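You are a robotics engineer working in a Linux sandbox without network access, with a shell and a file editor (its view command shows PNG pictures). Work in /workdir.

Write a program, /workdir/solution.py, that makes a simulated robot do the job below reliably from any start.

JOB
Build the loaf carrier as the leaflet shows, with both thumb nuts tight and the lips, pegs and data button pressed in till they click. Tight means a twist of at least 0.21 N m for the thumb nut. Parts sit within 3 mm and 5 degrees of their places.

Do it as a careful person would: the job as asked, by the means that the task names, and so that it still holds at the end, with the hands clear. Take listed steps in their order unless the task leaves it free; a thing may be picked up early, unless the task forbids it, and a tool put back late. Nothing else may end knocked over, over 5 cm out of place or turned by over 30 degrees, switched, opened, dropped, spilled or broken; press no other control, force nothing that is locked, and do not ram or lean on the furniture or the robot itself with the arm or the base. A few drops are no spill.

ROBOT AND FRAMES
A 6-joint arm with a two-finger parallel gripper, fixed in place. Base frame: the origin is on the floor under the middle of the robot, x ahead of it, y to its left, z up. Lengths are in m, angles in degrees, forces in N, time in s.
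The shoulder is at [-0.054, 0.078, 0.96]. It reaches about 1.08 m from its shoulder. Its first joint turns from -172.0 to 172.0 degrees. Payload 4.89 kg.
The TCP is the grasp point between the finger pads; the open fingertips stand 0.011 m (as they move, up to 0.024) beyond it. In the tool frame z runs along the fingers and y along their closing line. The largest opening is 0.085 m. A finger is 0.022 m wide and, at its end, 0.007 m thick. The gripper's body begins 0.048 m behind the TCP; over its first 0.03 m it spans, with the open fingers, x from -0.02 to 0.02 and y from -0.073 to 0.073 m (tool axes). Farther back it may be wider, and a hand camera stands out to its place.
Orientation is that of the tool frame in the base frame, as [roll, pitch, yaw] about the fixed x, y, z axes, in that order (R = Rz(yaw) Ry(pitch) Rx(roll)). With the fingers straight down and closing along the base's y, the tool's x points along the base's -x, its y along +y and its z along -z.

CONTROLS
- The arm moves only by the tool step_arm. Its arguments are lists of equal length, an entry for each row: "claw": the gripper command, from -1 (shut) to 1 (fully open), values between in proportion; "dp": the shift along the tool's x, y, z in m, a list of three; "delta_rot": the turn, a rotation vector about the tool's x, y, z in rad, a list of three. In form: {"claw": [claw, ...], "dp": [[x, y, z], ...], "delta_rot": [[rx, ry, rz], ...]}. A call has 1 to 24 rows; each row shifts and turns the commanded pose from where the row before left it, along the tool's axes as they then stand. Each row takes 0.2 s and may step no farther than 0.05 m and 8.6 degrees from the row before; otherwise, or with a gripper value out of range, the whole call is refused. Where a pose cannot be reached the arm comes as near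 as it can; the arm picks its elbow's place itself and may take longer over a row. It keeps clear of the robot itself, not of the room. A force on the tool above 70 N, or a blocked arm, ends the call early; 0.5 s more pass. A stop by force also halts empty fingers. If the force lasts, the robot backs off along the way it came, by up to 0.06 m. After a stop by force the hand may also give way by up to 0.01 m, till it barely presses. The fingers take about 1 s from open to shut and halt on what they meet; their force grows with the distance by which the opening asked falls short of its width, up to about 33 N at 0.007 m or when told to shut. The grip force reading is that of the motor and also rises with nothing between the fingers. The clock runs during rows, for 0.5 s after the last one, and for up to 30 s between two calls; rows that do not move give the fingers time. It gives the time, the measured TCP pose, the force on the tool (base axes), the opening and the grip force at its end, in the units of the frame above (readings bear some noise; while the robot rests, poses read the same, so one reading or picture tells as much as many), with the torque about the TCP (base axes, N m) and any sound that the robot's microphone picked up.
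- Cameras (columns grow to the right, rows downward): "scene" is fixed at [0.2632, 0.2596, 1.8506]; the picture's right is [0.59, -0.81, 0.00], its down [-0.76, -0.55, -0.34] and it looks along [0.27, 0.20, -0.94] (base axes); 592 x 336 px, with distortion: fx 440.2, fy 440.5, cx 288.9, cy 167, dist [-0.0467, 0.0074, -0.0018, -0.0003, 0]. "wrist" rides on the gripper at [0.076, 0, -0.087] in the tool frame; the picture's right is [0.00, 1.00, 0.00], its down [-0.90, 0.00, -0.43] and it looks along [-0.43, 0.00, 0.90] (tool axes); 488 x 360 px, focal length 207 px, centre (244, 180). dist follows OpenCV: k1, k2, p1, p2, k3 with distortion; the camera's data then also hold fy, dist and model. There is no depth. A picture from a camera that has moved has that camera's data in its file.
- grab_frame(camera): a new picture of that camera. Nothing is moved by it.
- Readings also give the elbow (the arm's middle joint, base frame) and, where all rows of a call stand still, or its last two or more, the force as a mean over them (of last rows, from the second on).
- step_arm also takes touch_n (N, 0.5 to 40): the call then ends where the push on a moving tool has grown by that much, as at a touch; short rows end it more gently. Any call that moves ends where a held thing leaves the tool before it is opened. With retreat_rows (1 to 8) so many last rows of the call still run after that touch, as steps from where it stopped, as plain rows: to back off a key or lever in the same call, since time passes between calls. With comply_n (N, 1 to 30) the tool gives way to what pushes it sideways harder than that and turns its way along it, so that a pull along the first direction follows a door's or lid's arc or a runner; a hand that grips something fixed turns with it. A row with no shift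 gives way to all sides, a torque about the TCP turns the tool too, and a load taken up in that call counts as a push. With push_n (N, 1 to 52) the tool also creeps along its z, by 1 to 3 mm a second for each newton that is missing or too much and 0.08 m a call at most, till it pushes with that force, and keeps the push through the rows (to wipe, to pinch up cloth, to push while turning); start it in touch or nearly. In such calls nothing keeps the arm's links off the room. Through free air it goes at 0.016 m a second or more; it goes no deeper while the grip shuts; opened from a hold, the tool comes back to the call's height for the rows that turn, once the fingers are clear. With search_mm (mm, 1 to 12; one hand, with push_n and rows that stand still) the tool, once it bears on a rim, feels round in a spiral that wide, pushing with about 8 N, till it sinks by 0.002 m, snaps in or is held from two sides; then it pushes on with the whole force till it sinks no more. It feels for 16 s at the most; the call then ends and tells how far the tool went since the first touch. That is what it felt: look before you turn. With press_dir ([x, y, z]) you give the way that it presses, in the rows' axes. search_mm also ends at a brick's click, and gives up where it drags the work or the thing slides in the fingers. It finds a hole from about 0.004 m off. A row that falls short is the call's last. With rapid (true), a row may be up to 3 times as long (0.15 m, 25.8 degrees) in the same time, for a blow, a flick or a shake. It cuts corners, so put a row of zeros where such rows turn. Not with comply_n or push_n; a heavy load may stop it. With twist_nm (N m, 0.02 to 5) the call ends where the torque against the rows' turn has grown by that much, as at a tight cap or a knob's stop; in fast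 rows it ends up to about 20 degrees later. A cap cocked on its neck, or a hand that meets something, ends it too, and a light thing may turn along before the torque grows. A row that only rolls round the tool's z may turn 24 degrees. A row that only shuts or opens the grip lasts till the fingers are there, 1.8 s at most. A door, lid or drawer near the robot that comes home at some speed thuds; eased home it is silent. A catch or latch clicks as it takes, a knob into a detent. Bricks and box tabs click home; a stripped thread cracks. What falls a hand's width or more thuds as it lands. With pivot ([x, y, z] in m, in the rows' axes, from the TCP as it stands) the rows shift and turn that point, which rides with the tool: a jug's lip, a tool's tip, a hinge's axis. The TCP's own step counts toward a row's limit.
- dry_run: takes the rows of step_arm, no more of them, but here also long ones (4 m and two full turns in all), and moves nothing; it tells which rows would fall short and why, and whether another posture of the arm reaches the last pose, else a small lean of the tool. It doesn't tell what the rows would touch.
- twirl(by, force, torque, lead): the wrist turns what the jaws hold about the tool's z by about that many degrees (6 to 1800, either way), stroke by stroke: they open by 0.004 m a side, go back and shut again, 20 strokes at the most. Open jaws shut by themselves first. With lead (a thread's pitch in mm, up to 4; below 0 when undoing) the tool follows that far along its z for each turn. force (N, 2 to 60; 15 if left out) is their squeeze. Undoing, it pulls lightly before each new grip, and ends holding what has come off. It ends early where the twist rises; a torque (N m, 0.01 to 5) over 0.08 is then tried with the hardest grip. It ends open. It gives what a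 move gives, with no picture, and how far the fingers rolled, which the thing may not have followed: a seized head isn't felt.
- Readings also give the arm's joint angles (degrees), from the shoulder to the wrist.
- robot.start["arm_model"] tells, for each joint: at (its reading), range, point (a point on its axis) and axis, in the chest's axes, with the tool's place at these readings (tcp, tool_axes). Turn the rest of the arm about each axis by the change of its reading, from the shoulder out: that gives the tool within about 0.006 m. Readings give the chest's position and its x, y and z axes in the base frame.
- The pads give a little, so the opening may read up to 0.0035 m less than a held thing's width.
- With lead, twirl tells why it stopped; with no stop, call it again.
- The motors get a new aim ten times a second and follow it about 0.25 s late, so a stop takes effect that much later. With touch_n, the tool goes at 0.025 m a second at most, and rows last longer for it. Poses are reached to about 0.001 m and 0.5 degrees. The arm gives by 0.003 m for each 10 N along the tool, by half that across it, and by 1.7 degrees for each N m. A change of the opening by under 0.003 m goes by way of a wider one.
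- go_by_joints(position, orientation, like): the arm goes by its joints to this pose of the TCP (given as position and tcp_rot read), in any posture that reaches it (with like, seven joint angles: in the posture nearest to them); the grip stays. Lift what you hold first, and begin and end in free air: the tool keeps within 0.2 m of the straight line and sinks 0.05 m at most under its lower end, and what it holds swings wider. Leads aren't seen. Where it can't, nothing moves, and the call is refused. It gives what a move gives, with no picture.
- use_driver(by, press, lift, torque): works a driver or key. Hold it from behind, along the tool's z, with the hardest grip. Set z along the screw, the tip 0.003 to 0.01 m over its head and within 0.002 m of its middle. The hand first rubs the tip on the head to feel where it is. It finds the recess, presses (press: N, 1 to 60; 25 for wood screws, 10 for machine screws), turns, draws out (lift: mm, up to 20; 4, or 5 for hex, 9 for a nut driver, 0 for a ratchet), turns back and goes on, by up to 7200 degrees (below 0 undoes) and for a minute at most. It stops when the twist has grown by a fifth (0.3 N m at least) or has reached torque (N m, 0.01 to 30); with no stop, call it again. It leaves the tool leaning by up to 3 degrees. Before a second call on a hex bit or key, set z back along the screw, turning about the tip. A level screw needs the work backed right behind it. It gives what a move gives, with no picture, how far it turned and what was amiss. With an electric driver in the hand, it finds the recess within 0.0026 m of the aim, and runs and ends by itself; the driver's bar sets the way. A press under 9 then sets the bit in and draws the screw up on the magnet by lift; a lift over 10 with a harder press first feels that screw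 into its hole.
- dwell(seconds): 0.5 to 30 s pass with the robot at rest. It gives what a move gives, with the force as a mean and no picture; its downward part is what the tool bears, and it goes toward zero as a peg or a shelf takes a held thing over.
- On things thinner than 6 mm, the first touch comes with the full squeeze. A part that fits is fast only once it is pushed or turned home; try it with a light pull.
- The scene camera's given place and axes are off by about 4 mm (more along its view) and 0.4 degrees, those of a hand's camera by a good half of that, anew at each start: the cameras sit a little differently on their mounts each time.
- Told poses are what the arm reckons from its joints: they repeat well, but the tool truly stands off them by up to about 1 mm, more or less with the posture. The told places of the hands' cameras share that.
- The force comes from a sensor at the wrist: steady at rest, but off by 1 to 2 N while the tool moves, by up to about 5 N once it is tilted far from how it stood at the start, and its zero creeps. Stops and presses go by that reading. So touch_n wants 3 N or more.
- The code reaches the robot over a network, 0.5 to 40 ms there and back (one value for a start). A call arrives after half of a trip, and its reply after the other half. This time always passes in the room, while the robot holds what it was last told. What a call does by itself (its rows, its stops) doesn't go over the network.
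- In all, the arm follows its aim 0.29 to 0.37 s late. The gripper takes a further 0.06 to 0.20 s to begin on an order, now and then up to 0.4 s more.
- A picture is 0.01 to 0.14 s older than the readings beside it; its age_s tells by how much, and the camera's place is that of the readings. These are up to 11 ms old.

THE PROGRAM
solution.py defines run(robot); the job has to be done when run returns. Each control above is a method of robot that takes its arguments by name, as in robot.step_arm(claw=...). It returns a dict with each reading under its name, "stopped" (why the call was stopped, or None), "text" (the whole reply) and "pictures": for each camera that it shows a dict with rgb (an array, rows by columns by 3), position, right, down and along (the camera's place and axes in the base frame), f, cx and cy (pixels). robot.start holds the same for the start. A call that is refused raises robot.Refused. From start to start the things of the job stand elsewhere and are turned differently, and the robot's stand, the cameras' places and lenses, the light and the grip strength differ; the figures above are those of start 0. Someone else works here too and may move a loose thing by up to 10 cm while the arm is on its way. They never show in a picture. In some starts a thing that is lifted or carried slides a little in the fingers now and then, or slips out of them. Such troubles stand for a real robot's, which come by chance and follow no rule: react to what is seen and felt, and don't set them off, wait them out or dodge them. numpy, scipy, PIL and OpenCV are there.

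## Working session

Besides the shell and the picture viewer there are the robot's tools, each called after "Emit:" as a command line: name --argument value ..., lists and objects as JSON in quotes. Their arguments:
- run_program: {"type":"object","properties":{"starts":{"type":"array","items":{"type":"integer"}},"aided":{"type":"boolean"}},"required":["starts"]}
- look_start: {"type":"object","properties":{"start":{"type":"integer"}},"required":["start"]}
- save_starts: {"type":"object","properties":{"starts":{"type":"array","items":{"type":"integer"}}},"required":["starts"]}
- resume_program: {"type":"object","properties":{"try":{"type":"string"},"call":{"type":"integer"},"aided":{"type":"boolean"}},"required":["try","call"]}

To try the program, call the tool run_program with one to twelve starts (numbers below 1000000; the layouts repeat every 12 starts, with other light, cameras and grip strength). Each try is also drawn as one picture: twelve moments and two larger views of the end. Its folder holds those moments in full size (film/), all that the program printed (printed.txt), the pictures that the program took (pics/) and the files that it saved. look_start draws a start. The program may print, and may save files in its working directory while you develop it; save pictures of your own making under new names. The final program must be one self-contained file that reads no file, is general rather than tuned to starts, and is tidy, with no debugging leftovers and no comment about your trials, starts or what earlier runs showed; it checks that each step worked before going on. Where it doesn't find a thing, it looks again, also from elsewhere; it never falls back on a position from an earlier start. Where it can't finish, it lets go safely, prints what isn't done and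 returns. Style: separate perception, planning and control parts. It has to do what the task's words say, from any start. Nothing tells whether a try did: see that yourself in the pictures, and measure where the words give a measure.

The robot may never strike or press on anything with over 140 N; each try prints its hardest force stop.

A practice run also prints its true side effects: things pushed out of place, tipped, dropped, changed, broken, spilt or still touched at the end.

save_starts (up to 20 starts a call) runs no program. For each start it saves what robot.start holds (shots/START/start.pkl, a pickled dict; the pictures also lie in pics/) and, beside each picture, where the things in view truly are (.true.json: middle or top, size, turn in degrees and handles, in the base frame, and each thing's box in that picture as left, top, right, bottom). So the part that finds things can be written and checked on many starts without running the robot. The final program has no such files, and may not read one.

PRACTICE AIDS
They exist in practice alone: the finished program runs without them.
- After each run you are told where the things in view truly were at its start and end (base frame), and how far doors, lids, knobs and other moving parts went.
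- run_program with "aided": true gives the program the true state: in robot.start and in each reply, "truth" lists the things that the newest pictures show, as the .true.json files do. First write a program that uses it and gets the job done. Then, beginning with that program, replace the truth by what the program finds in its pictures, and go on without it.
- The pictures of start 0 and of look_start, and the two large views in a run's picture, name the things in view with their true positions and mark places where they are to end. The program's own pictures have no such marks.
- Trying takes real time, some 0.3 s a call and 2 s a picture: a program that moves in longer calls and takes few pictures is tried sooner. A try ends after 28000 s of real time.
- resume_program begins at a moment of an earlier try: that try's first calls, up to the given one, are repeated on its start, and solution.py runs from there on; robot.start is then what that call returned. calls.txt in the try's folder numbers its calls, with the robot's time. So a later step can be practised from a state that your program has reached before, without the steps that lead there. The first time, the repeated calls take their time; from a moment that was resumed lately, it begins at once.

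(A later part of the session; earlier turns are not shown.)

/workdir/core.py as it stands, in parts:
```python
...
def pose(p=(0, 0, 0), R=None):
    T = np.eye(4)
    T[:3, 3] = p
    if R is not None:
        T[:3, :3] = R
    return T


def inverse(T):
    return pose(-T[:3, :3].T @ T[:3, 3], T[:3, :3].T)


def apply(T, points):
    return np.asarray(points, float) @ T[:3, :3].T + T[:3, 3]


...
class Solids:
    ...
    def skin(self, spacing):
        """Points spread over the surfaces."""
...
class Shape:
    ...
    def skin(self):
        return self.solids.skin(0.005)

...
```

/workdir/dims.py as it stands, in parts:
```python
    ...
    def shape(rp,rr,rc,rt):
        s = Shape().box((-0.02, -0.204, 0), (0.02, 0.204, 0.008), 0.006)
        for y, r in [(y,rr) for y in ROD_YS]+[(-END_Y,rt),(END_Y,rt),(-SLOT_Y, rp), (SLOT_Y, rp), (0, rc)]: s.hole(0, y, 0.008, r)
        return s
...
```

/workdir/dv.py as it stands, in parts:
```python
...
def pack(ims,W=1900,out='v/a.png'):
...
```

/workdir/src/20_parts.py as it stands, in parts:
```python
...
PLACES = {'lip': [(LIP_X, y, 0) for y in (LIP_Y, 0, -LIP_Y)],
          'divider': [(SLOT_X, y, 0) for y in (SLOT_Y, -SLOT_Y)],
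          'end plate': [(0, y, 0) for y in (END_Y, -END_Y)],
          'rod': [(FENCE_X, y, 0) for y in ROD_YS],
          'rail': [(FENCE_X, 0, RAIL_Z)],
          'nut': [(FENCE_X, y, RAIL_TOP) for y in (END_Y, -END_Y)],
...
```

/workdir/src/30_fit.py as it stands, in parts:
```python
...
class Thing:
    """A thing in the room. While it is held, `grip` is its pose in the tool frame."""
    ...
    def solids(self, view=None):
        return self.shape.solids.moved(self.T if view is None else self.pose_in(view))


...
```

```bash
cd /workdir && cat src/80_job.py src/90_run.py devrun.py; cat lg.sh seg.sh
```

```text
# ======================================================================
# Control, part 4: looking round
# ======================================================================

HIGH = 1.15             # the hand is above everything on the bench at this height

# Views as (x, y) from the floor's middle, distance, yaw and lean.
TOUR = [(-0.08, -0.5, 0.3, -90, 0), (-0.16, -0.4, 0.3, 0, 0), (0.1, -0.36, 0.32, 0, 5),
        (-0.03, -0.17, 0.25, -90, 0), (-0.16, -0.13, 0.25, 0, 0), (-0.06, -0.08, 0.22, 170, 0),
        (-0.06, 0.08, 0.22, 150, 15), (-0.03, 0.17, 0.25, 90, 10), (-0.01, 0, 0.22, 0, 40),
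        (0.1, 0.1, 0.3, 0, 15), (-0.16, 0.14, 0.25, 0, 0), (-0.13, 0.42, 0.32, 30, 15)]
FLOOR_VIEWS = [(0, 0.12, 0.27, 0, 25), (0, -0.12, 0.27, 0, 25), (0, 0, 0.33, 0, 0)]


class Scout:
    """Takes the camera to where it can see what is needed."""

    def __init__(self, hand):
        self.hand, self.eyes, self.scene = hand, hand.eyes, hand.scene
        self.planner, self.rounds = hand.planner, itertools.count()

    def views(self, stations):
        """Pictures from (target, distance, yaw, lean), in the order that suits the arm."""
        hand, here = self.hand, self.hand.arm.aim[:3, 3]
        if np.linalg.norm(stations[-1][0] - here) < np.linalg.norm(stations[0][0] - here):
            stations = stations[::-1]
        opening, views = None if hand.load else FULL_OPENING, []
        for station in stations:
            space = hand.space(opening)
            tool = self.planner.vantage(space, *station)
            if tool is not None and space.route(hand.arm.aim, tool):
                hand.go(tool, opening)
                views.append(self.eyes.look())
        return views

    def from_above(self, swing=0):
        return self.views([(turn(Z, a + swing / 4) @ (0.74, 0, BENCH_Z), 0.52, a + 90 - swing, 0)
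                           for a in (-22, 3, 28, 53)])

    def round_floor(self, stations, swing=0):
        T = self.scene.floor.T
        return self.views([(apply(T, (x, y, 0)), distance, heading(T[:3, 0]) + yaw + swing, lean)
                           for x, y, distance, yaw, lean in stations])

    def close_by(self, point):
        outward = heading(point - self.planner.chain.base) + 25 * (next(self.rounds) % 3 - 1)
        return self.views([(point, 0.3, outward - 70, 0), (point, 0.19, outward, 20),
                           (point, 0.19, outward + 80, 15)])

    def survey(self):
        """Finds the large things, the camera's seat and then the small parts."""
        hand, eyes = self.hand, self.eyes
        first = [eyes.look()]
        hand.arm.straight(hand.arm.level_with(max(HIGH, hand.arm.aim[2, 3])), 0.03)
        views = []
        for swing in (0, 45, -45):
            views += self.from_above(swing)
            missing = eyes.find_fixtures(views)
            if not missing:
                break
        if set(missing) - {'leaflet'}:
            raise Trouble(f'not found: {", ".join(missing)}')
        views += first + self.round_floor(TOUR)
        eyes.calibrate(views)
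        self.make_sure(eyes.find_missing(views))

    def make_sure(self, things):
        """Takes a closer look at those parts that were not seen well or lie askew."""
        for thing in things:
            if thing in self.scene.things and (thing.match < GOOD_MATCH or rank(thing) % 1):
                self.eyes.reconsider(thing, self.close_by(thing.middle))

    def search(self):
        """Looks all over the bench for missing parts, from other sides each time."""
        swing = (0, 50, -50)[next(self.rounds) % 3]
        self.make_sure(self.eyes.find_missing(self.round_floor(TOUR, swing) + self.from_above(swing)))

    def locate_floor(self):
        eyes = self.eyes
        views = self.round_floor(FLOOR_VIEWS)
        match, T = eyes.track_floor(views, 0.012, 3), self.scene.floor.T
        if match < GOOD_MATCH and eyes.find_floor(views + self.from_above()):
            views = self.round_floor(FLOOR_VIEWS)
            if eyes.track_floor(views, 0.006, 1.5) < match:
                self.scene.set_floor(T)
        return views

    def review(self, point):
        """Looks again at everything round a point where something went wrong."""
        point = np.array([point[0], point[1], min(point[2], LOW + 0.02)])
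        near_floor = inside_rim(self.scene.floor, point[:2]) > -0.05
        views = (self.locate_floor() if near_floor else []) + self.close_by(point)
        for thing in list(self.scene.things):
            if (thing.kind in PLACES and thing.grip is None
                    and thing.solids().distance([point])[0] < (0.1 if thing.place is None else 0.03)):
                self.eyes.reconsider(thing, views)
        self.make_sure(self.eyes.find_missing(views, 0.42))

    def inspect_carrier(self):
        """Checks that all mounted parts are still in their seats."""
        views = self.locate_floor()
        for thing in self.scene.mounted():
            height = self.eyes.height(thing, nearest_views(views, thing.middle, 3))
            if height is None or height > SEATED:
                self.eyes.reconsider(thing, views + self.close_by(thing.middle))


# ======================================================================
# The job
# ======================================================================

class Job:
    """Builds the carrier in the leaflet's order and sorts out what goes wrong."""

    def __init__(self, robot):
        self.scene, self.arm = Scene(), Arm(robot)
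        self.planner = Planner(Chain(robot.start), self.scene.things)
        self.strategy = Strategy(self.planner, self.scene)
        self.hand = Hand(self.arm, Eyes(robot, self.arm, self.scene), self.planner, self.scene)
        self.scout = Scout(self.hand)

    def build(self):
        kinds = list(PLACES)
        self.scout.survey()
        self.mount(kinds[:1])
        self.persist(self.bring_floor_near, 6)
        for thing in self.scene.loose(*STUBBY):
            self.persist(lambda: self.bring_out(thing), 2)
        self.mount(kinds[:kinds.index('rail')], inspect=True)
        self.mount(kinds[:kinds.index('nut')])
        self.persist(self.bring_floor_near, 6)
        self.mount(kinds, inspect=True)

    def mount(self, kinds, inspect=False):
        """Gets all parts of some kinds mounted and fast, in their order."""
        for kind in kinds:
            if not self.persist(lambda: self.advance(kind), 2 * len(PLACES[kind]) + 12):
                raise Trouble(f'giving up on the {kind}')
        if inspect:
            self.persist(lambda: self.scout.inspect_carrier() or True, 2)
            self.mount(kinds)

    def persist(self, step, limit):
        """Repeats a step till it reports that all is done. Tells whether it has."""
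        trouble = None
        for _ in range(limit):
            try:
                if trouble or self.hand.load:
                    self.recover(trouble and trouble.where)
                trouble = None
                if step():
                    return True
            except Trouble as setback:
                print(f'Setback: {setback}.')
                trouble = setback
        return False

    def recover(self, where):
        hand = self.hand
        hand.take_stock()
        if where is not None:
            self.scout.review(where)
        if hand.load:
            hand.tries += 1
            self.unload([hand.site] if hand.site and hand.tries == 1 else [])

    def unload(self, sites):
        """Takes the held part to the first site that will do, or else sets it aside."""
        hand, thing = self.hand, self.hand.load
        sites = sites + self.strategy.parking_sites(thing)[max(hand.tries - 2, 0):]
        for site in sites:
            if self.planner.drop(thing, thing.grip, self.arm.opening, site):
                return hand.deliver(site)
        hand.put_down(self.strategy.emptiest_spot(thing))

    # ---- steps: each does one thing, or tells that nothing is left to do ----

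    def advance(self, kind):
        scene = self.scene
        unfastened = [t for t in scene.mounted(kind) if not t.fast]
        if unfastened:
            self.hand.fasten(unfastened[0])
        elif not scene.free_places(kind):
            return True
        elif scene.missing(kind):
            self.scout.search()
        else:
            move = self.strategy.toward_carrier(kind)
            if move is None:
                for thing in scene.loose(kind):
                    thing.failed.clear()
                raise Trouble(f'no way to take a {kind}', scene.one(kind).middle)
            self.hand.carry(move)
        return False

    def bring_floor_near(self):
        drag = self.strategy.drag()
        if drag is None:
            return True
        move = next(filter(None, map(self.strategy.parking, self.strategy.in_floors_way())), None)
        if move:
            self.hand.carry(move)
        else:
            self.hand.pull_floor(drag)
            self.scout.locate_floor()
        return False

    def bring_out(self, thing):
        """Moves a small part aside now if the carrier would be in the way of it later."""
        if thing in self.scene.things and self.strategy.shut_in_later(thing):
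            move = self.strategy.parking(thing)
            if move:
                self.hand.carry(move)
        return True

    def finish(self):
        """Lets go of whatever is still held, takes the hand clear and reports."""
        hand = self.hand
        if hand.load:
            hand.site = None
            self.persist(lambda: True, 4)
        if hand.load:
            self.arm.held = None
            self.arm.straight(self.arm.level_with(BENCH_Z), 0.004, touch_n=4)
            hand.let_go(self.arm.tool @ hand.load.grip)
            hand.back_off()
        hand.rise(max(HIGH - self.arm.aim[2, 3], 0.0))
        undone = {kind: len(places) - sum(t.fast for t in self.scene.mounted(kind))
                  for kind, places in PLACES.items()}
        left = ', '.join(f'{count} x {kind}' for kind, count in undone.items() if count)
        print(f'Not mounted and fast: {left}.' if left else 'The loaf carrier is built.')


def run(robot):
    job = Job(robot)
    try:
        job.build()
    except (Trouble, robot.Refused) as trouble:
        print(f'Stopping: {trouble}.')
    finally:
        job.finish()
import time as _time, traceback as _tb
np.set_printoptions(suppress=True, linewidth=220)
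class Logged:
    def __init__(s, r): s.r, s.start, s.Refused, s.n, s.truth, s.t = r, r.start, r.Refused, 0, r.start.get('truth'), 0
    def __getattr__(s, name):
        def call(**k):
            r = getattr(s.r, name)(**k); s.n += 1
            if r.get('truth') and name == 'grab_frame': s.truth = r['truth']
            if name == 'grab_frame': print('  #%d pic' % s.n); return r
            s.t = r['t']
            opt = ' '.join('%s=%s' % (a, round(b, 3)) for a, b in k.items() if a not in ('claw', 'dp', 'delta_rot'))
            st = (r['stopped'] or '').replace("the force on the tool changed by as much as was asked; the commanded pose now lies on the row's line, as far along as the tool got", 'touch')
            ex = ' '.join('%s=%s' % (a, r[a]) for a in ('heard', 'fingers rolled', 'strokes') if a in r)
            if 'out of reach' in r['text']: ex += ' ' + [l for l in r['text'].split('\n') if 'out of reach' in l][0][:200]
            print('  #%d t%.0f %s%s %s %s %s F%s T%s w%.1f %s %s' % (s.n, r['t'], name[:5], len(k.get('dp', '')), opt, (np.array(r['position']) * 1000).round(1), r['tcp_rot'], r['force'], r['torque'], r['width'] * 1000, st, ex))
            return r
        return call
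def _show(t):
    T = t.T if t.grip is None else t.grip
    import warnings; warnings.simplefilter('ignore')
    return '%s%s %s %s m%.2f' % (t.kind, '' if t.grip is None else '(hand)', (T[:3, 3] * 1000).round(1), Rotation.from_matrix(T[:3, :3]).as_euler('xyz', True).round(1), t.match)
def _truth(R, t):
    if not R.truth: return ''
    name = {'nut': 'thumb nut'}.get(t.kind, t.kind)
    L = [e for e in (R.truth['things'] if isinstance(R.truth, dict) else R.truth) if name in e.get('name', '') and 'centre' in e]
    if not L: return ' TRUE none'
    mid = t.middle if t.kind != 'floor' else apply(t.T, (0, 0, 0.0625))
    key = lambda e: np.array(e['centre'])
    e = min(L, key=lambda e: np.linalg.norm(key(e) - mid))
    return ' TRUE-believed %s yaw %s tilt %s' % (((key(e) - mid) * 1000).round(1), e.get('yaw'), e.get('tilt'))
def _patch(cls, name, before=None, after=None):
    f = getattr(cls, name)
    def g(self, *a, **k):
        if before: print(before(self, *a, **k))
        t0 = _time.process_time(); r = f(self, *a, **k); dt = _time.process_time() - t0
        if after: print(after(r, self, *a, **k) + (' (%.1fs)' % dt if dt > 1.5 else ''))
        return r
    setattr(cls, name, g)
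def instrument(R):
    _patch(Eyes, 'track', None, lambda r, e, t, *a: ' track ' + _show(t) + _truth(R, t))
    _patch(Eyes, 'track_floor', None, lambda r, e, *a: ' floor %.2f %s' % (r, _show(e.scene.floor)) + _truth(R, e.scene.floor))
    def ih(r, e, t, v):
        t.T = t.pose_in(v[-1]); return ' hand slid=%s %s' % (r, _show(t)) + _truth(R, t)
    _patch(Eyes, 'in_hand', lambda e, t, v: ' was ' + _show(t), ih)
    _patch(Eyes, 'height', None, lambda r, e, t, v: ' height %s %s' % (None if r is None else round(r * 1000, 1), _show(t)) + _truth(R, t))
    _patch(Eyes, 'reconsider', None, lambda r, e, t, v: ' reconsidered %s %s' % (t in e.scene.things, _show(t)) + _truth(R, t))
    _patch(Eyes, 'find_missing', None, lambda r, e, *a: ' found ' + ' | '.join(map(_show, r)))
    _patch(Eyes, 'calibrate', None, lambda r, e, v: ' mount %s' % (difference(np.eye(4), e.mount.error) * 1000).round(1))
    _patch(Hand, 'carry', lambda h, m: '== t%.0f #%d CARRY %s -> %s cost %.1f lean %.0f open %.0f' % (R.t, R.n, _show(m.thing), m.site.base.kind if m.site.base else 'bench', m.cost, m.hold.lean, m.pick.opening * 1000))
    for n in ('press', 'tighten'): _patch(Hand, n, lambda h, t, n=n: '== t%.0f #%d %s %s' % (R.t, R.n, n.upper(), _show(t)))
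    _patch(Hand, 'pull_floor', lambda h, d: '== t%.0f #%d PULL %s' % (R.t, R.n, (d.shift * 1000).round()))
    _patch(Scout, 'review', lambda h, p: '== t%.0f #%d REVIEW %s' % (R.t, R.n, (np.array(p) * 1000).round()))
    for n in ('search', 'inspect_carrier', 'locate_floor'): _patch(Scout, n, lambda h, n=n: '== t%.0f #%d %s' % (R.t, R.n, n.upper()))
    _patch(Fitter, 'lower', None, lambda r, f, *a: ' left %.1f' % (f.height * 1000))
    _patch(Fitter, 'roll_on', None, lambda r, f, *a: ' rolled %.1f' % (f.height * 1000))
    _patch(Fitter, 'line_up', None, lambda r, f, T: ' lined %s %.2f' % (((T - f.arm.tool)[:3, 3] * 1000).round(1), gap(T, f.arm.tool)[1]))
def run(robot):
    R = Logged(robot); instrument(R)
    job = Job(R)
    try:
        job.build()
    except (Trouble, robot.Refused) as trouble:
        print(f'Stopping: {trouble}.')
    except Exception:
        print(_tb.format_exc())
    job.finish()
    print('END t%.0f calls %d' % (R.t, R.n))
#!/bin/sh
# brief log: headers and setbacks
grep -E "^(==|Setback|Stopping|Not |The loaf|END|Trace|[A-Za-z]*Error)|slid=True|thud|pop|crack|out of reach" $1/printed.txt | sed -E 's/ \[ *-?0\. +-?0\. +/ [/; s/  +/ /g' | cut -c1-${2:-130}
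#!/bin/sh
# seg.sh run from to : the log between two call numbers, shortened
awk -v a=$2 -v b=$3 '/^  #[0-9]+ /{n=substr($1,2)+0} n>=a && n<=b' runs/$1/printed.txt | grep -v " pic$" | sed -E 's/stopped in row //; s/TRUE-believed/TB/; s/touch_n/tn/; s/step_/s/; s/, / /g; s/  +/ /g' | cut -c1-${4:-170}
```

```bash
cd /workdir && which git; ls; ls runs | tail -20; ./lg.sh runs/017_start7 150 | tail -70
```

```text
ba.py
build.sh
build0.sh
core.py
dev.py
devrun.py
dims.py
ds.py
dv.py
e1.py
e2.py
e3.py
e4.py
e5.py
e6.py
exp.py
fake.py
kin.py
lab.py
labbuild.sh
lg.sh
lib0.py
m9.npy
mosaic.py
oracle.txt
pfit.py
pics
rect.py
runs
seg.sh
shots
small.py
solution.py
src
start0
t1.py
t10.py
t11.py
t12.py
t13.py
t14.py
t15.py
t16.py
t17.py
t18.py
t19.py
t2.py
t20.py
t21.py
t22.py
t23.py
t3.py
t4.py
t5.py
t6.py
t7.py
t8.py
t9.py
v
x1.py
x9.npy
014_start21
014_start22
014_start23
016_start12
016_start13
016_start14
016_start15
016_start16
016_start17
016_start18
016_start19
016_start20
016_start21
016_start22
016_start23
017_start0
017_start6
017_start7
017_start9
018_start9
== t74 #36 CARRY lip [ 527.9 -128.1 740.1] [85.6] m0.88 -> floor cost 0.1 lean 0 open 30
== t113 #53 CARRY lip [404.9 474.5 739.7] [-5.1] m0.83 -> floor cost 2.0 lean 0 open 20
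Setback: the lip is not between the fingers.
== t124 #60 REVIEW [405. 475. 767.]
== t136 #66 CARRY lip [394.5 542.6 739.4] [-4.9] m0.91 -> floor cost 0.2 lean 0 open 30
== t160 #81 CARRY lip [531.1 446.7 739.9] [-16.4] m0.87 -> floor cost 0.2 lean 0 open 30
== t181 #96 CARRY divider [489.3 679.5 755.9] [-0.1] m0.74 -> floor cost 0.1 lean 0 open 26
== t206 #111 CARRY divider [489.2 759.5 756. ] [0.3] m0.76 -> floor cost 0.1 lean 0 open 26
== t231 #126 CARRY end plate [659. 679.6 743.9] [0.2] m0.00 -> floor cost 0.2 lean 7 open 32
== t264 #143 CARRY end plate [659. 759.3 743.9] [0.2] m0.00 -> floor cost 0.7 lean 35 open 32
== t298 #161 CARRY rod [613.8 -27.8 756. ] [0.1] m0.75 -> floor cost 0.0 lean 0 open 28
== t325 #176 CARRY rod [614.1 30. 756. ] [0.1] m0.69 -> floor cost 0.0 lean 0 open 28
== t350 #191 CARRY rod [614.3 87.9 755.9] [0.1] m0.71 -> floor cost 0.0 lean 0 open 28
== t374 #206 PRESS rod [694.7 342.8 756.4] [-0.] m0.58
== t383 #211 CARRY rod [674.2 -28.1 756. ] [0.1] m0.75 -> floor cost 0.0 lean 0 open 28
== t408 #226 CARRY rod [674.1 29.9 756. ] [0.1] m0.70 -> floor cost 0.1 lean 0 open 28
== t433 #241 CARRY rod [674.1 87.9 756. ] [0.1] m0.67 -> floor cost 0.1 lean 0 open 28
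== t469 #264 INSPECT_CARRIER
== t469 #264 LOCATE_FLOOR
== t478 #270 CARRY rail [453.8 374.6 751.9] [0.] m0.93 -> floor cost 0.2 lean 0 open 56
== t513 #293 CARRY nut [714.8 60.1 739.4] [-0.] m0.72 -> floor cost 0.8 lean 0 open 48
== t541 #307 TIGHTEN nut [694.8 571. 880.3] [-0.1] m0.67
== t721 #322 CARRY nut [655.7 135. 739.5] [-0.] m0.64 -> floor cost 4.8 lean 0 open 48
Setback: the nut is out of reach or blocked.
== t732 #328 REVIEW [656. 135. 779.]
== t732 #328 LOCATE_FLOOR
== t756 #340 CARRY nut [655.7 134.8 739.5] [90.] m0.63 -> bench cost 0.5 lean 7 open 48
Setback: the nut is out of reach or blocked.
== t766 #346 REVIEW [656. 133. 770.]
== t766 #346 LOCATE_FLOOR
== t790 #358 CARRY nut [655.8 134.6 739.5] [90.] m0.58 -> bench cost 0.9 lean 15 open 48
== t814 #372 CARRY nut [813.6 52.1 740. ] [-0.] m0.77 -> floor cost 0.0 lean 0 open 48
== t835 #385 TIGHTEN nut [694.6 179.2 880.4] [0.] m0.70
== t1015 #400 CARRY button [769.2 341.9 746.7] [0.2] m0.78 -> floor cost 0.3 lean 0 open 40
Setback: the button is out of reach or blocked.
== t1026 #407 REVIEW [770. 342. 774.]
== t1045 #414 CARRY button [769.8 342.1 746.8] [165.2] m0.82 -> floor cost 0.6 lean 7 open 40
== t1071 #430 CARRY peg [505.4 203.5 747.4] [0.] m0.72 -> floor cost 0.0 lean 0 open 36
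== t1097 #446 CARRY peg [ 712. -127.8 747. ] [-0.] m0.73 -> floor cost 0.0 lean 0 open 36
== t1125 #462 INSPECT_CARRIER
== t1125 #462 LOCATE_FLOOR
The loaf carrier is built.
END t1140 calls 469which: no git in (/usr/local/sbin:/usr/local/bin:/usr/sbin:/usr/bin:/sbin:/bin)
```

```bash
cd /workdir && cat dv.py ds.py t22.py fake.py x1.py
```

```text
from core import *
np.set_printoptions(suppress=True,linewidth=200)
import core, json, glob
from dev import load_cam, sheet
CIT=pose((0.0756,0,-0.0866),np.stack([(0,1,0),unit((-0.9029,0,-0.4299)),unit((-0.4299,0,0.9029))],1))
def load_views(pat,mount,opening=0.0853):
    out=[]
    for f in (sorted(glob.glob(pat)) if isinstance(pat,str) else pat):
        v=View(load_cam(f),None,opening,mount); v.tool=v.told@inverse(CIT); v.name=f; out.append(v)
    return out
def overlay(view,things,others=(),scale=3,box=None,gam=0.8,hand=False):
    im=cv2.resize(view.rgb[:,:,::-1],None,fx=scale,fy=scale,interpolation=cv2.INTER_CUBIC); im=(255*(im/255.)**gam).astype(np.uint8)
    allp=[]
    for t in things:
        e=Edges(t,view,list(others)+list(things))
        if not len(e): continue
        e.match(1.5); px=view.project(apply(t.pose_in(view),e.local))[0]; allp.append(px)
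        for p,ok,w in zip(px,e.found&(np.abs(e.offset)<0.9),e.weight):
            cv2.circle(im,tuple(np.round(((p+0.5)*scale-0.5)*8).astype(int)),8,((0,255,0) if w>0.5 else (255,255,0)) if ok else (255,0,255),-1,cv2.LINE_AA,3)
    if hand:
        m=cv2.resize(view.hand_mask().astype(np.uint8),None,fx=scale,fy=scale,interpolation=cv2.INTER_NEAREST); cv2.drawContours(im,cv2.findContours(m,cv2.RETR_LIST,cv2.CHAIN_APPROX_SIMPLE)[0],-1,(0,255,255),1)
    if box=='auto':
        if not allp: return im[:20,:20]
        p=np.vstack(allp); box=(max(0,int(p[:,0].min())-12),max(0,int(p[:,1].min())-12),int(p[:,0].max())+12,int(p[:,1].max())+12)
    if box: im=im[box[1]*scale:box[3]*scale,box[0]*scale:box[2]*scale]
    return im
def pack(ims,W=1900,out='v/a.png'):
    rows=[];cur=[];w=0
    for im in list(ims)+[None]:
        if cur and (im is None or w+im.shape[1]>W):
            h=max(i.shape[0] for i in cur); r=np.zeros((h+4,W,3),np.uint8);x=0
            for i in cur: r[:i.shape[0],x:x+i.shape[1]]=i[:,:W];x+=i.shape[1]+4
            rows.append(r);cur=[];w=0
        if im is not None: cur.append(im);w+=im.shape[1]+4
    cv2.imwrite(out,np.vstack(rows))
def show(t):
    T=t.T if t.grip is None else t.grip
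    return '%s %s %s m %.2f'%(t.kind,(T[:3,3]*1000).round(1),Rotation.from_matrix(T[:3,:3]).as_euler('xyz',True).round(2),t.match)
def mshow(m): d=difference(np.eye(4),m.error); return 'mount %s %s'%((d[:3]*1000).round(2),np.degrees(d[3:]).round(3))
RAIL={0:(0.455,0.425),1:(0.555,0.375),2:(0.455,0.425),3:(0.505,0.375),4:(0.555,0.375),5:(0.455,0.425),6:(0.555,0.425),7:(0.455,0.375),8:(0.455,0.475),9:(0.405,0.125),10:(0.405,0.425),11:(0.405,0.425)}
FLOOR={0:(.656,.44,1),1:(.752,.403,1),2:(.65,.425,0),3:(.714,.358,1),4:(.75,.375,0),5:(.654,.462,-1),6:(.75,.406,1),7:(.65,.375,0),8:(.634,.498,2),9:(.581,.12,0),10:(.628,.431,4),11:(.636,.37,0)}
def true_world(s):
    rx,ry=RAIL[s%12];fx,fy,fa=FLOOR[s%12];o=np.array([rx,ry,0])
    W=[Thing('floor',pose((fx,fy,0.756),turn(Z,fa))),Thing('rail',pose(o+(0,0,0.752)))]
    W+=[Thing('divider',pose(o+(0.035,y,0.756))) for y in (0.305,0.385)]+[Thing('end plate',pose(o+(0.205,y,0.744))) for y in (0.305,0.385)]
    W+=[Thing('rod',pose(o+(x,y,0.756))) for x in (0.16,0.22) for y in (-0.287,-0.345,-0.403)]
    W+=[Thing('plate rack',pose(o+(0.131,0.345,0.756))),Thing('rod rack',pose(o+(0.115,-0.345,0.756))),Thing('rest',pose(o+(0,0,0.752)))]
    return W
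# dataset of in-hand views from logged runs
from dv import *
import re, os
def nums(s): return np.array([float(x) for x in re.findall(r'-?\d+\.?\d*(?:e-?\d+)?',s)])
def parse_pose(line):
    m=re.search(r'(lip|divider|end plate|rod|rail|nut|peg|button|floor)(\(hand\))? \[([^\]]*)\] \[([^\]]*)\] m([\d.]+)',line)
    return m.group(1),pose(nums(m.group(3))/1000,Rotation.from_euler('xyz',nums(m.group(4)),True).as_matrix()),float(m.group(5))
def records(run):
    pics=sorted(glob.glob(f'runs/{run}/pics/*_wrist.png'),key=lambda f:int(os.path.basename(f).split('_')[0]))[1:]
    k=-1; w=0.0853; mount=Mount(); out=[]; call=0; carry=None; was=None; n=0
    for line in open(f'runs/{run}/printed.txt'):
        m=re.match(r'  #(\d+) ',line)
        if m:
            call=int(m.group(1))
            if line.strip().endswith('pic'): k+=1
            else:
                mm=re.search(r' w([\d.]+)',line)
                if mm: w=float(mm.group(1))/1000
        elif line.startswith(' mount'):
            mount.error=nudged(np.eye(4),nums(line)[:6]/1000)
        elif 'CARRY' in line: carry=call; n=0
        elif line.startswith(' was'): was=parse_pose(line)
        elif line.startswith(' hand'):
            kind,G,match=parse_pose(line)
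            tb=re.search(r'TRUE-believed \[([^\]]*)\] yaw (\S+) tilt (\S+)',line)
            if n==0: first=was[1]
            out.append(dict(run=run,call=call,pic=pics[k],w=w,mount=mount,kind=kind,was=was[1],first=first,grip=G,match=match,slid='slid=True' in line,carry=carry,n=n,
                            tb=None if not tb else (nums(tb.group(1))/1000,float(tb.group(2)),float(tb.group(3)))))
            n+=1
    return out
def view_of(r): return load_views([r['pic']],r['mount'],r['w'])[0]
def held(r,G):
    t=Thing(r['kind'],np.eye(4)); t.grip=G; return t
def true_mid(r,v):
    if r['tb'] is None: return None
    return apply(inverse(v.tool),apply(v.tool@r['grip'],SHAPES[r['kind']].middle)+r['tb'][0])
if __name__=='__main__':
    import sys
    for run in sys.argv[1:]:
        for r in records(run):
            v=view_of(r); tm=true_mid(r,v)
            nm=apply(r['first'],SHAPES[r['kind']].middle)
            print(run[-2:],r['call'],r['kind'],r['n'],'slid' if r['slid'] else '    ',r['match'],None if tm is None else ((tm-nm)*1000).round(1),r['tb'] and r['tb'][2],'est',((apply(r['grip'],SHAPES[r['kind']].middle)-nm)*1000).round(1),round(gap(r['grip'],r['first'])[1],1))
from t20 import *
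import time
last=None
for r in all_records(sys.argv[1:]):
    v=view_of(r); tm=true_mid(r,v)
    if r['n']==0: t=held(r,r['first']); g=Grip(t)
    else: g.touched=r['call']-last>8
    last=r['call']; touched=g.touched; t0=time.time()
    s=g.update(v); d=difference(np.eye(4),pose(-PINCH)@t.grip@inverse(r['first'])@pose(PINCH)); G=t.grip
    e=None if tm is None else ((apply(G,t.shape.middle)-tm)*1000)
    odd=s or r['n']>1 or (e is not None and (abs(e[0])>1.3 or abs(e[2])>1.7))
    if odd or '-a' in sys.argv: print('%s %3d %-5s %d %s%s m%.2f x%4.1f y%4.1f z%4.1f p%5.1f'%(r['run'][-1],r['call'],r['kind'][:5],r['n'],'T' if touched else '-','S' if s else '-',t.match,*(d[:3]*1e3),np.degrees(d[4])),
      '' if tm is None else 'e %4.1f %4.1f t %2.0f/%2.0f'%(*e[[0,2]],tilt(v.tool@G),r['tb'][2]),'%.0fs'%(time.time()-t0))
# kinematic stand-in for the robot, to catch plain coding errors
import sys,pickle,glob,numpy as np
import solution as S
from solution import *
s=int(sys.argv[1]); start=pickle.load(open('shots/%d/start.pkl'%(s%12),'rb'))
err,W,bench=pickle.load(open(f'/tmp/all{s}.pkl','rb'))
class Fake:
    class Refused(Exception): pass
    def __init__(f):
        f.start=start; f.T=pose(start['position'],Rotation.from_euler('xyz',start['tcp_rot'],degrees=True).as_matrix()); f.t=0; f.w=0.085; f.pic=start['pictures']['wrist']
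        p=f.pic; f.seat=inverse(f.T)@pose(p['position'],Rotation.from_matrix(np.stack([p[k] for k in ('right','down','along')],1)).as_matrix()); f.width=0; f.heard=''
    def reply(f,stop=None):
        return dict(t=f.t,position=f.T[:3,3].tolist(),tcp_rot=Rotation.from_matrix(f.T[:3,:3]).as_euler('xyz',True).round(2).tolist(),force=[0,0,0],torque=[0,0,0],width=f.w,stopped=stop,text='',heard='snap')
    def step_arm(f,claw,dp,delta_rot,**k):
        assert 1<=len(dp)<=24
        for d,r in zip(dp,delta_rot):
            assert np.linalg.norm(d)<=0.05 and np.degrees(np.linalg.norm(r))<=8.6,(d,r)
            f.T=nudged(f.T,np.r_[d,r]); f.t+=0.2
            if job.planner.chain.spare(f.T)[0]<0: print('UNREACHABLE',job.planner.chain.joints(f.T))
        f.t+=0.5; f.w=f.width if claw[-1]==-1 else (claw[-1]+1)/2*0.085
        if job.hand.load and 'touch_n' in k and f.T[2,3]<f.floor: f.T[2,3]=f.floor; return f.reply("touch on the row's line")
        return f.reply()
    def twirl(f,**k): f.t+=60; f.w=0.047; return f.reply('rose to the torque')
    def grab_frame(f,camera):
        C=f.T@f.seat; return {'pictures':{'wrist':dict(f.pic,position=C[:3,3],right=C[:3,0],down=C[:3,1],along=C[:3,2])}}
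F=Fake()
def frozen(name,ret):
    real=getattr(Eyes,name)
    def g(e,*a):
        things=list(e.scene.things); st=[(t.T,t.grip,t.fast) for t in things]
        if REAL: real(e,*a)
        e.scene.things[:]=things
        for t,(T,gr,fa) in zip(things,st): t.T,t.grip,t.fast,t.match=T,gr,fa,0.8
        return ret
    setattr(Eyes,name,g)
REAL=len(sys.argv)>2
for n,r in dict(track=0.8,track_floor=0.8,height=0.0,in_hand=False,reconsider=None,calibrate=None).items(): frozen(n,r)
def ff(e,views): e.palette=Palette(views); e.scene.bench=bench; e.scene.things+=[Thing(k,T) for k,T in W]; return []
Eyes.find_fixtures=ff
co=Hand.close_on
def close_on(h,tool,width,*a): F.width=width; return co(h,tool,width,*a)
Hand.close_on=close_on
fi=Fitter.__init__
def init(f,arm,thing,seat,entry): F.floor=seat[2,3]; fi(f,arm,thing,seat,entry)
Fitter.__init__=init
R=Logged(F); instrument(R); job=Job(R); job.build(); job.scout.review(np.array((0.6,0.3,0.8))); job.scout.search(); job.hand.press(job.scene.mounted('peg')[0]); job.hand.fasten(job.scene.mounted('nut')[0]); job.finish()

def run(robot):
    R=Logged(robot); arm=Arm(R); arm.order_opening(0.0)
    z0=0.8604; base=arm.tool.copy()
    left=lambda: (arm.tool[2,3]-z0)*1000
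    def at(x,y,h): return pose((base[0,3]+x/1000,base[1,3]+y/1000,z0+h/1000),base[:3,:3])
    def probe(x,y):
        arm.straight(arm.level_with(z0+0.128),0.004); arm.straight(at(x,y,128),rest=1)
        arm.straight(at(x,y,118),0.0012,touch_n=4)
        print('PROBE',x,y,((arm.tool-base)[:2,3]*1000).round(1),'left %.1f'%left()); return left()>122
    blocked=[(x,y) for x,y in [(0,0),(1,0),(2,0),(-1,0),(-2,0),(0,1),(0,2),(0,-1),(0,-2),(1,1),(-1,1),(1,-1),(-1,-1)] if probe(x,y)]
    def spiral(n,r,turns):
        s=np.linspace(0,1,n+1)[1:]; a=2*np.pi*turns*np.sqrt(s)
        return [shifted(arm.aim,(r*np.sqrt(k)*np.cos(b),r*np.sqrt(k)*np.sin(b),0)) for k,b in zip(s,a)]
    def star(r):
        return [shifted(arm.aim,turn(Z,a)@X*r*k) for a in (0,90,45,135) for k in (0.5,1,0,-0.5,-1,0)]
    for name in ('search','star','spiral'):
        for x,y in blocked[:6]:
            if not probe(x,y): continue
            t=R.t
            if name=='search':
                r=R.step_arm(**arm._rows([arm.aim]*2),push_n=3,search_mm=3); arm._read(r); arm.aim=arm.tool; print(r['text'][:300].replace('\n',' '))
            else: arm.run(star(0.0025) if name=='star' else spiral(24,0.0025,3),push_n=4)
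            print('RESULT',name,x,y,'left %.1f'%left(),'t %.1f'%(R.t-t))
```

```bash
cd /workdir && cp -r src src_bak1 && ./seg.sh 017_start7 322 330 200; ./seg.sh 017_start7 340 347 200;  ./seg.sh 017_start7 358 364 200; ./seg.sh 017_start7 400 420 200; ls runs/017_start7 runs/017_start7/film; grep -n "found" runs/017_start7/printed.txt | cut -c1-900
```

```text
 #322 t721 s6 [695.7 570.6 957.1] [179.9 0.0 -127.6] F[0.8 0.2 -0.9] T[-0.04 0.12 -0.02] w47.2 
== t721 #322 CARRY nut [655.7 135. 739.5] [-0. -0. -0.] m0.64 -> floor cost 4.8 lean 0 open 48
 #323 t726 s19 [656. 134.5 824.2] [180.0 0.2 -90.1] F[0.0 -0.3 0.3] T[0.02 0.01 0.0] w48.4 
 track nut [655.8 134.9 739.5] [-0. 0. 90.] m0.62 TB [ 40.2 436.1 141. ] yaw 130.0 tilt 0
 #325 t727 s2 [656. 134.5 813.4] [180.0 0.2 -90.1] F[0.5 -0.2 0.2] T[0.03 0.11 -0.01] w48.4 
 #326 t729 s7 tn=8 [656.5 134.8 789.1] [-180.0 0.4 -90.0] F[0.1 -1.3 1.4] T[0.19 0.09 0.03] w48.4 7: touch 
 #327 t730 s1 [655.6 134.6 789.2] [180.0 0.2 -90.1] F[0.6 -0.4 -0.1] T[0.05 0.11 0.01] w48.4 
 #328 t732 s6 [655.6 134.8 833.6] [180.0 0.2 -90.1] F[-0.2 -0.3 -0.6] T[0.04 0.01 -0.03] w48.4 
Setback: the nut is out of reach or blocked.
== t732 #328 REVIEW [656. 135. 779.]
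== t732 #328 LOCATE_FLOOR
 #329 t736 s19 [714.5 375.2 990.3] [-179.9 -6.1 -180.0] F[0.3 -0.6 -0.5] T[0.07 0.07 -0.01] w85.3 
 track nut [655.7 134.8 739.5] [-0. 0. 90.] m0.63 TB [ 40.3 436.2 141. ] yaw 130.0 tilt 0
 reconsidered True nut [655.7 134.8 739.5] [-0. 0. 90.] m0.63 TB [ 40.3 436.2 141. ] yaw 130.0 tilt 0
 found 
== t756 #340 CARRY nut [655.7 134.8 739.5] [-0. 0. 90.] m0.63 -> bench cost 0.5 lean 7 open 48
 #341 t760 s10 [655.6 127.5 813.8] [-180.0 6.9 -89.8] F[0.2 -0.1 -0.1] T[0.01 0.07 0.02] w48.4 
 track nut [656.1 134.8 739.5] [-0. 0. 90.] m0.56 TB [ 39.9 436.2 141. ] yaw 130.0 tilt 0
 #343 t761 s2 [656.3 128.9 803.1] [-180.0 6.9 -89.8] F[0.1 -0.3 -0.2] T[0.03 0.06 0.02] w48.4 
 #344 t763 s7 tn=8 [656.8 132.1 783. ] [-179.9 7.5 -89.7] F[0.3 0.5 2.2] T[0.04 0.11 -0.04] w48.4 7: touch 
 #345 t764 s1 [656.7 131.2 783.1] [179.9 7.1 -89.7] F[-0.3 -0.2 2.2] T[0.11 0.0 0.0] w48.4 
 #346 t766 s6 [656.4 125.4 826.8] [179.7 6.9 -89.8] F[0.3 0.4 -0.7] T[-0.06 0.08 -0.01] w48.4 
Setback: the nut is out of reach or blocked.
== t766 #346 REVIEW [656. 133. 770.]
== t766 #346 LOCATE_FLOOR
 #347 t770 s19 [715.4 376.1 989.9] [-179.8 -5.9 179.8] F[0.3 -0.3 -0.8] T[0.02 0.07 -0.01] w85.3 
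 track nut [655.8 134.6 739.5] [-0. 0. 90.] m0.58 TB [ 40.2 436.4 141. ] yaw 130.0 tilt 0
 reconsidered True nut [655.8 134.6 739.5] [-0. 0. 90.] m0.58 TB [ 40.2 436.4 141. ] yaw 130.0 tilt 0 (2.2s)
 found 
== t790 #358 CARRY nut [655.8 134.6 739.5] [-0. 0. 90.] m0.58 -> bench cost 0.9 lean 15 open 48
 #359 t796 s10 [655.7 117.7 813.1] [179.8 14.9 -90.0] F[0.3 -0.2 0.3] T[0.0 0.09 0.01] w48.4 
 track nut [656.1 134.6 739.5] [-0. 0. 90.] m0.55 TB [ 39.9 436.4 141. ] yaw 130.0 tilt 0
 #361 t797 s2 [655.5 121.3 801.9] [179.8 14.9 -90.0] F[0.5 -0.2 0.0] T[0.02 0.12 0.01] w48.4 
 #362 t799 s7 tn=8 [655.2 129.8 768.9] [179.8 14.9 -90.0] F[0.3 -0.5 -0.1] T[0.06 0.09 0.02] w48.4 
 #363 t800 s1 [655.1 129.7 769. ] [179.8 14.9 -90.0] F[0.4 -0.6 0.1] T[0.05 0.12 0.03] w32.1 
 #364 t802 s6 [655.3 129.8 787.5] [179.8 14.9 -90.0] F[0.8 -0.2 -1.1] T[0.03 0.16 0.0] w32.1 
 #400 t1015 s6 [694.6 178.6 956. ] [-179.9 0.2 -154.0] F[0.3 0.3 -0.4] T[-0.04 0.06 -0.03] w47.2 
== t1015 #400 CARRY button [769.2 341.9 746.7] [ 0. -0. 0.2] m0.78 -> floor cost 0.3 lean 0 open 40
 #401 t1020 s24 [768.5 341.9 819.2] [-180.0 0.1 -14.5] F[0.2 0.5 0.0] T[-0.1 0.05 0.0] w40.5 
 #402 t1021 s1 [768.5 341.9 819.3] [-180.0 0.1 -14.5] F[0.2 0.3 -0.2] T[-0.06 0.06 0.0] w40.5 
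 track button [769.8 341.7 746.8] [ 0. -0. 165.2] m0.79 TRUE none
 #404 t1022 s2 [768.3 341.8 807.8] [-180.0 0.1 -14.5] F[0.2 0.2 0.1] T[-0.04 0.05 0.0] w40.5 
 #405 t1024 s7 tn=8 [768.4 342.1 797. ] [-180.0 0.2 -14.5] F[0.8 0.4 0.9] T[-0.06 0.17 0.02] w40.5 5: touch 
 #406 t1025 s1 [768.4 342.2 797.1] [-180.0 0.1 -14.4] F[0.0 0.3 0.3] T[-0.04 0.06 0.02] w40.5 
 #407 t1026 s6 [768.7 341.8 841.8] [-180.0 0.1 -14.5] F[0.3 0.2 -0.6] T[-0.03 0.09 -0.02] w40.5 
Setback: the button is out of reach or blocked.
== t1026 #407 REVIEW [770. 342. 774.]
 #408 t1032 s24 [781.5 310. 979. ] [177.2 1.3 -133.7] F[-0.4 0.5 -0.1] T[-0.08 -0.02 -0.01] w85.3 
 #409 t1037 s22 [792.8 278.8 979.2] [179.8 -6.1 110.6] F[0.5 0.6 -0.8] T[-0.11 0.1 -0.01] w85.3 
 #411 t1041 s15 [800. 341.4 886.3] [179.9 14.1 -179.5] F[0.5 0.4 0.6] T[-0.05 0.13 0.03] w85.3 
 #413 t1045 s15 [775.1 369.9 921.3] [180.0 9.0 -99.6] F[0.6 0.2 0.2] T[-0.02 0.12 -0.01] w85.3 
 track button [769.8 342.1 746.8] [ -0. 0. 165.2] m0.82 TRUE none
 reconsidered True button [769.8 342.1 746.8] [ -0. 0. 165.2] m0.82 TRUE none
 found 
== t1045 #414 CARRY button [769.8 342.1 746.8] [ -0. 0. 165.2] m0.82 -> floor cost 0.6 lean 7 open 40
 #415 t1048 s13 [775.6 336.2 817.8] [179.9 7.0 -45.0] F[0.2 0.7 -0.4] T[-0.14 0.09 0.01] w40.0 
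 track button [769.9 341.8 746.7] [ -0. -0. 135.2] m0.81 TRUE none
 #417 t1050 s2 [774.9 336.7 807.2] [179.8 7.0 -45.0] F[0.6 0.3 0.0] T[-0.06 0.12 0.02] w40.0 
 #418 t1052 s7 tn=8 [771.5 340.3 772.9] [179.8 7.0 -45.0] F[0.1 0.5 -0.3] T[-0.09 0.04 0.01] w40.0 
 #419 t1053 s1 [771.4 340.3 772.9] [179.8 7.0 -45.0] F[0.0 0.4 0.0] T[-0.08 0.02 0.01] w23.7 
 #420 t1055 s6 [771.7 339.5 791.1] [179.8 7.0 -45.0] F[0.6 0.7 -0.8] T[-0.12 0.14 -0.02] w23.7 
runs/017_start7:
calls.txt
film
film.png
pics
printed.txt
solution.py

runs/017_start7/film:
00_0s.png
01_53s.png
02_87s.png
03_133s.png
04_169s.png
05_235s.png
06_292s.png
07_408s.png
08_504s.png
09_800s.png
10_1024s.png
11_1140s.png
55: found lip [ 527.9 -128.1  740.1] [-0.  -0.  85.6] m0.88 | lip [531.1 446.7 739.9] [ -0.    0.  -16.4] m0.87 | lip [404.9 474.5 739.7] [-0.   0.  -5.1] m0.83 | nut [714.8  60.1 739.4] [ 0.  0. -0.] m0.72 | nut [655.7 135.  739.5] [-0. -0. -0.] m0.64 | button [769.2 341.9 746.7] [ 0.  -0.   0.2] m0.78 | peg [ 712.  -127.8  747. ] [ 0.  0. -0.] m0.73 | peg [505.4 203.5 747.4] [-0.  0.  0.] m0.72 (5.5s)
107: found lip [394.5 542.6 739.4] [ 0.   0.  -4.9] m0.91
580: found 
607: found 
697: found 
```

View /workdir/runs/017_start7/film/10_1024s.png

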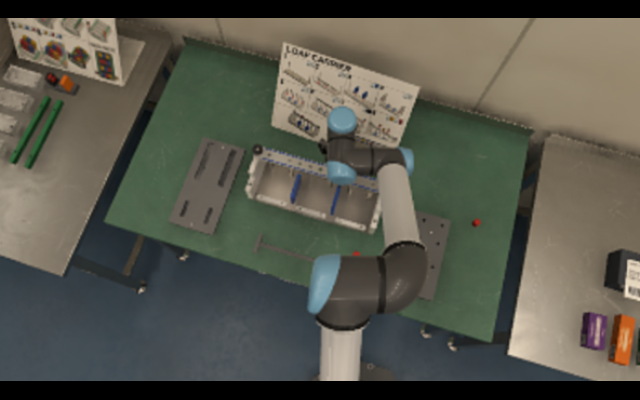

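View /workdir/runs/017_start7/film/09_800s.png

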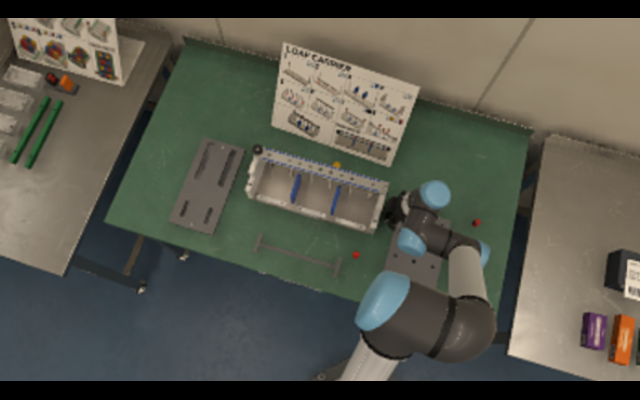

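```bash
cd /workdir && cat > t24.py <<'E'
from dv import *
a=cv2.imread('runs/017_start7/film/10_1024s.png'); b=cv2.imread('runs/017_start7/film/09_800s.png')
pack([cv2.resize(a[100:220,270:420],None,fx=6,fy=6,interpolation=cv2.INTER_CUBIC),cv2.resize(b[160:280,340:490],None,fx=6,fy=6,interpolation=cv2.INTER_CUBIC)])
F=pose((0.6488,0.375,0.756))
W=[Thing('floor',F)]+[Thing(k,F@pose(p)) for k in ('lip','divider','end plate','rod','rail') for p in PLACES[k]]
P=np.vstack([apply(t.T,t.shape.solids.skin(0.002)) for t in W])
for p,r,ok in [((656.5,134.8,789.1),(-180,0.4,-90),0),((656.8,132.1,783),(-179.9,7.5,-89.7),0),((655.2,129.8,768.9),(179.8,14.9,-90),1),((768.4,342.1,797),(-180,0.2,-14.5),0),((771.5,340.3,772.9),(179.8,7,-45),1)]:
    T=pose(np.array(p)/1000,Rotation.from_euler('xyz',r,True).as_matrix()); q=apply(inverse(T),P)*1000
    print('ok' if ok else 'HIT')
    for z in range(-40,-130,-10):
        s=q[(q[:,2]<z+1)&(q[:,2]>z-1)]
        if len(s): i=np.hypot(s[:,0],s[:,1]).argmin(); print('   ',z,s[i].round(),np.hypot(*s[i,:2]).round())
E
python3 t24.py; ls runs/017_start7/pics | head; python3 -c "
import pickle
s=pickle.load(open('shots/0/start.pkl','rb')); print(s.keys()); print(s['text'][:3000])"
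```

```text
HIT
    -40 [-36.  -0. -41.] 36.0
    -50 [-37.  -0. -51.] 37.0
    -60 [-37.  -0. -61.] 37.0
    -70 [-37.  -0. -71.] 37.0
    -80 [-37.  -0. -81.] 37.0
    -90 [-37. -18. -91.] 41.0
    -100 [ -42.  -35. -100.] 55.0
HIT
    -40 [-44.  -0. -40.] 44.0
    -50 [-46.  -0. -49.] 46.0
    -60 [-47.  -0. -59.] 47.0
    -70 [-48.  -0. -69.] 48.0
    -80 [-50.  -0. -79.] 50.0
    -90 [-51. -18. -89.] 54.0
    -100 [-57. -37. -99.] 67.0
ok
    -40 [-53.   1. -41.] 53.0
    -50 [-56.   1. -50.] 56.0
    -60 [-59.   1. -60.] 59.0
    -70 [-61.   1. -70.] 61.0
    -80 [-64.   1. -79.] 64.0
    -90 [-66.   1. -89.] 66.0
    -100 [ -74.  -37. -101.] 83.0
    -110 [ -77.  -37. -110.] 85.0
HIT
    -40 [-66.  16. -41.] 68.0
    -50 [-66.  16. -51.] 68.0
    -60 [-66.  16. -61.] 68.0
    -70 [-66.  16. -71.] 68.0
    -80 [-52.  13. -81.] 54.0
    -90 [-30. 172. -90.] 175.0
    -100 [ -30.  172. -100.] 175.0
ok
    -40 [-57.  48. -40.] 75.0
    -50 [-58.  48. -50.] 76.0
    -60 [-60.  48. -60.] 77.0
    -70 [-61.  48. -70.] 78.0
    -80 [-62.  48. -80.] 79.0
    -90 [-72.  20. -91.] 75.0
    -100 [ -46.   47. -100.] 66.0
    -110 [  13.  106. -109.] 107.0
    -120 [  44.  165. -120.] 171.0
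000_scene.json
000_scene.png
000_wrist.json
000_wrist.png
001_wrist.json
001_wrist.png
005_wrist.json
005_wrist.png
007_wrist.json
007_wrist.png
dict_keys(['stopped', 'text', 't', 'position', 'tcp_rot', 'force', 'torque', 'width', 'grip_force', 'joint angles', 'elbow', 'chest position', 'chest axes', 'pictures', 'arm_model'])
t: 0.0
position: [0.2043, 0.448, 1.0356]
tcp_rot: [-180.0, 0.0, 180.0]
force: [0.0, 0.0, 0.0]
torque: [0.0, 0.0, 0.0]
width: 0.0853
grip_force: 0.2
joint angles: [55.6, -3.5, 0.0, 109.3, 105.8, 90.0, 55.6]
elbow: [0.0401, -0.0169, 1.3839]
chest position: [0.0, 0.0, 0.9599]
chest axes: [[1.0, 0.0, 0.0], [0.0, 1.0, 0.0], [0.0, 0.0, 1.0]]
```

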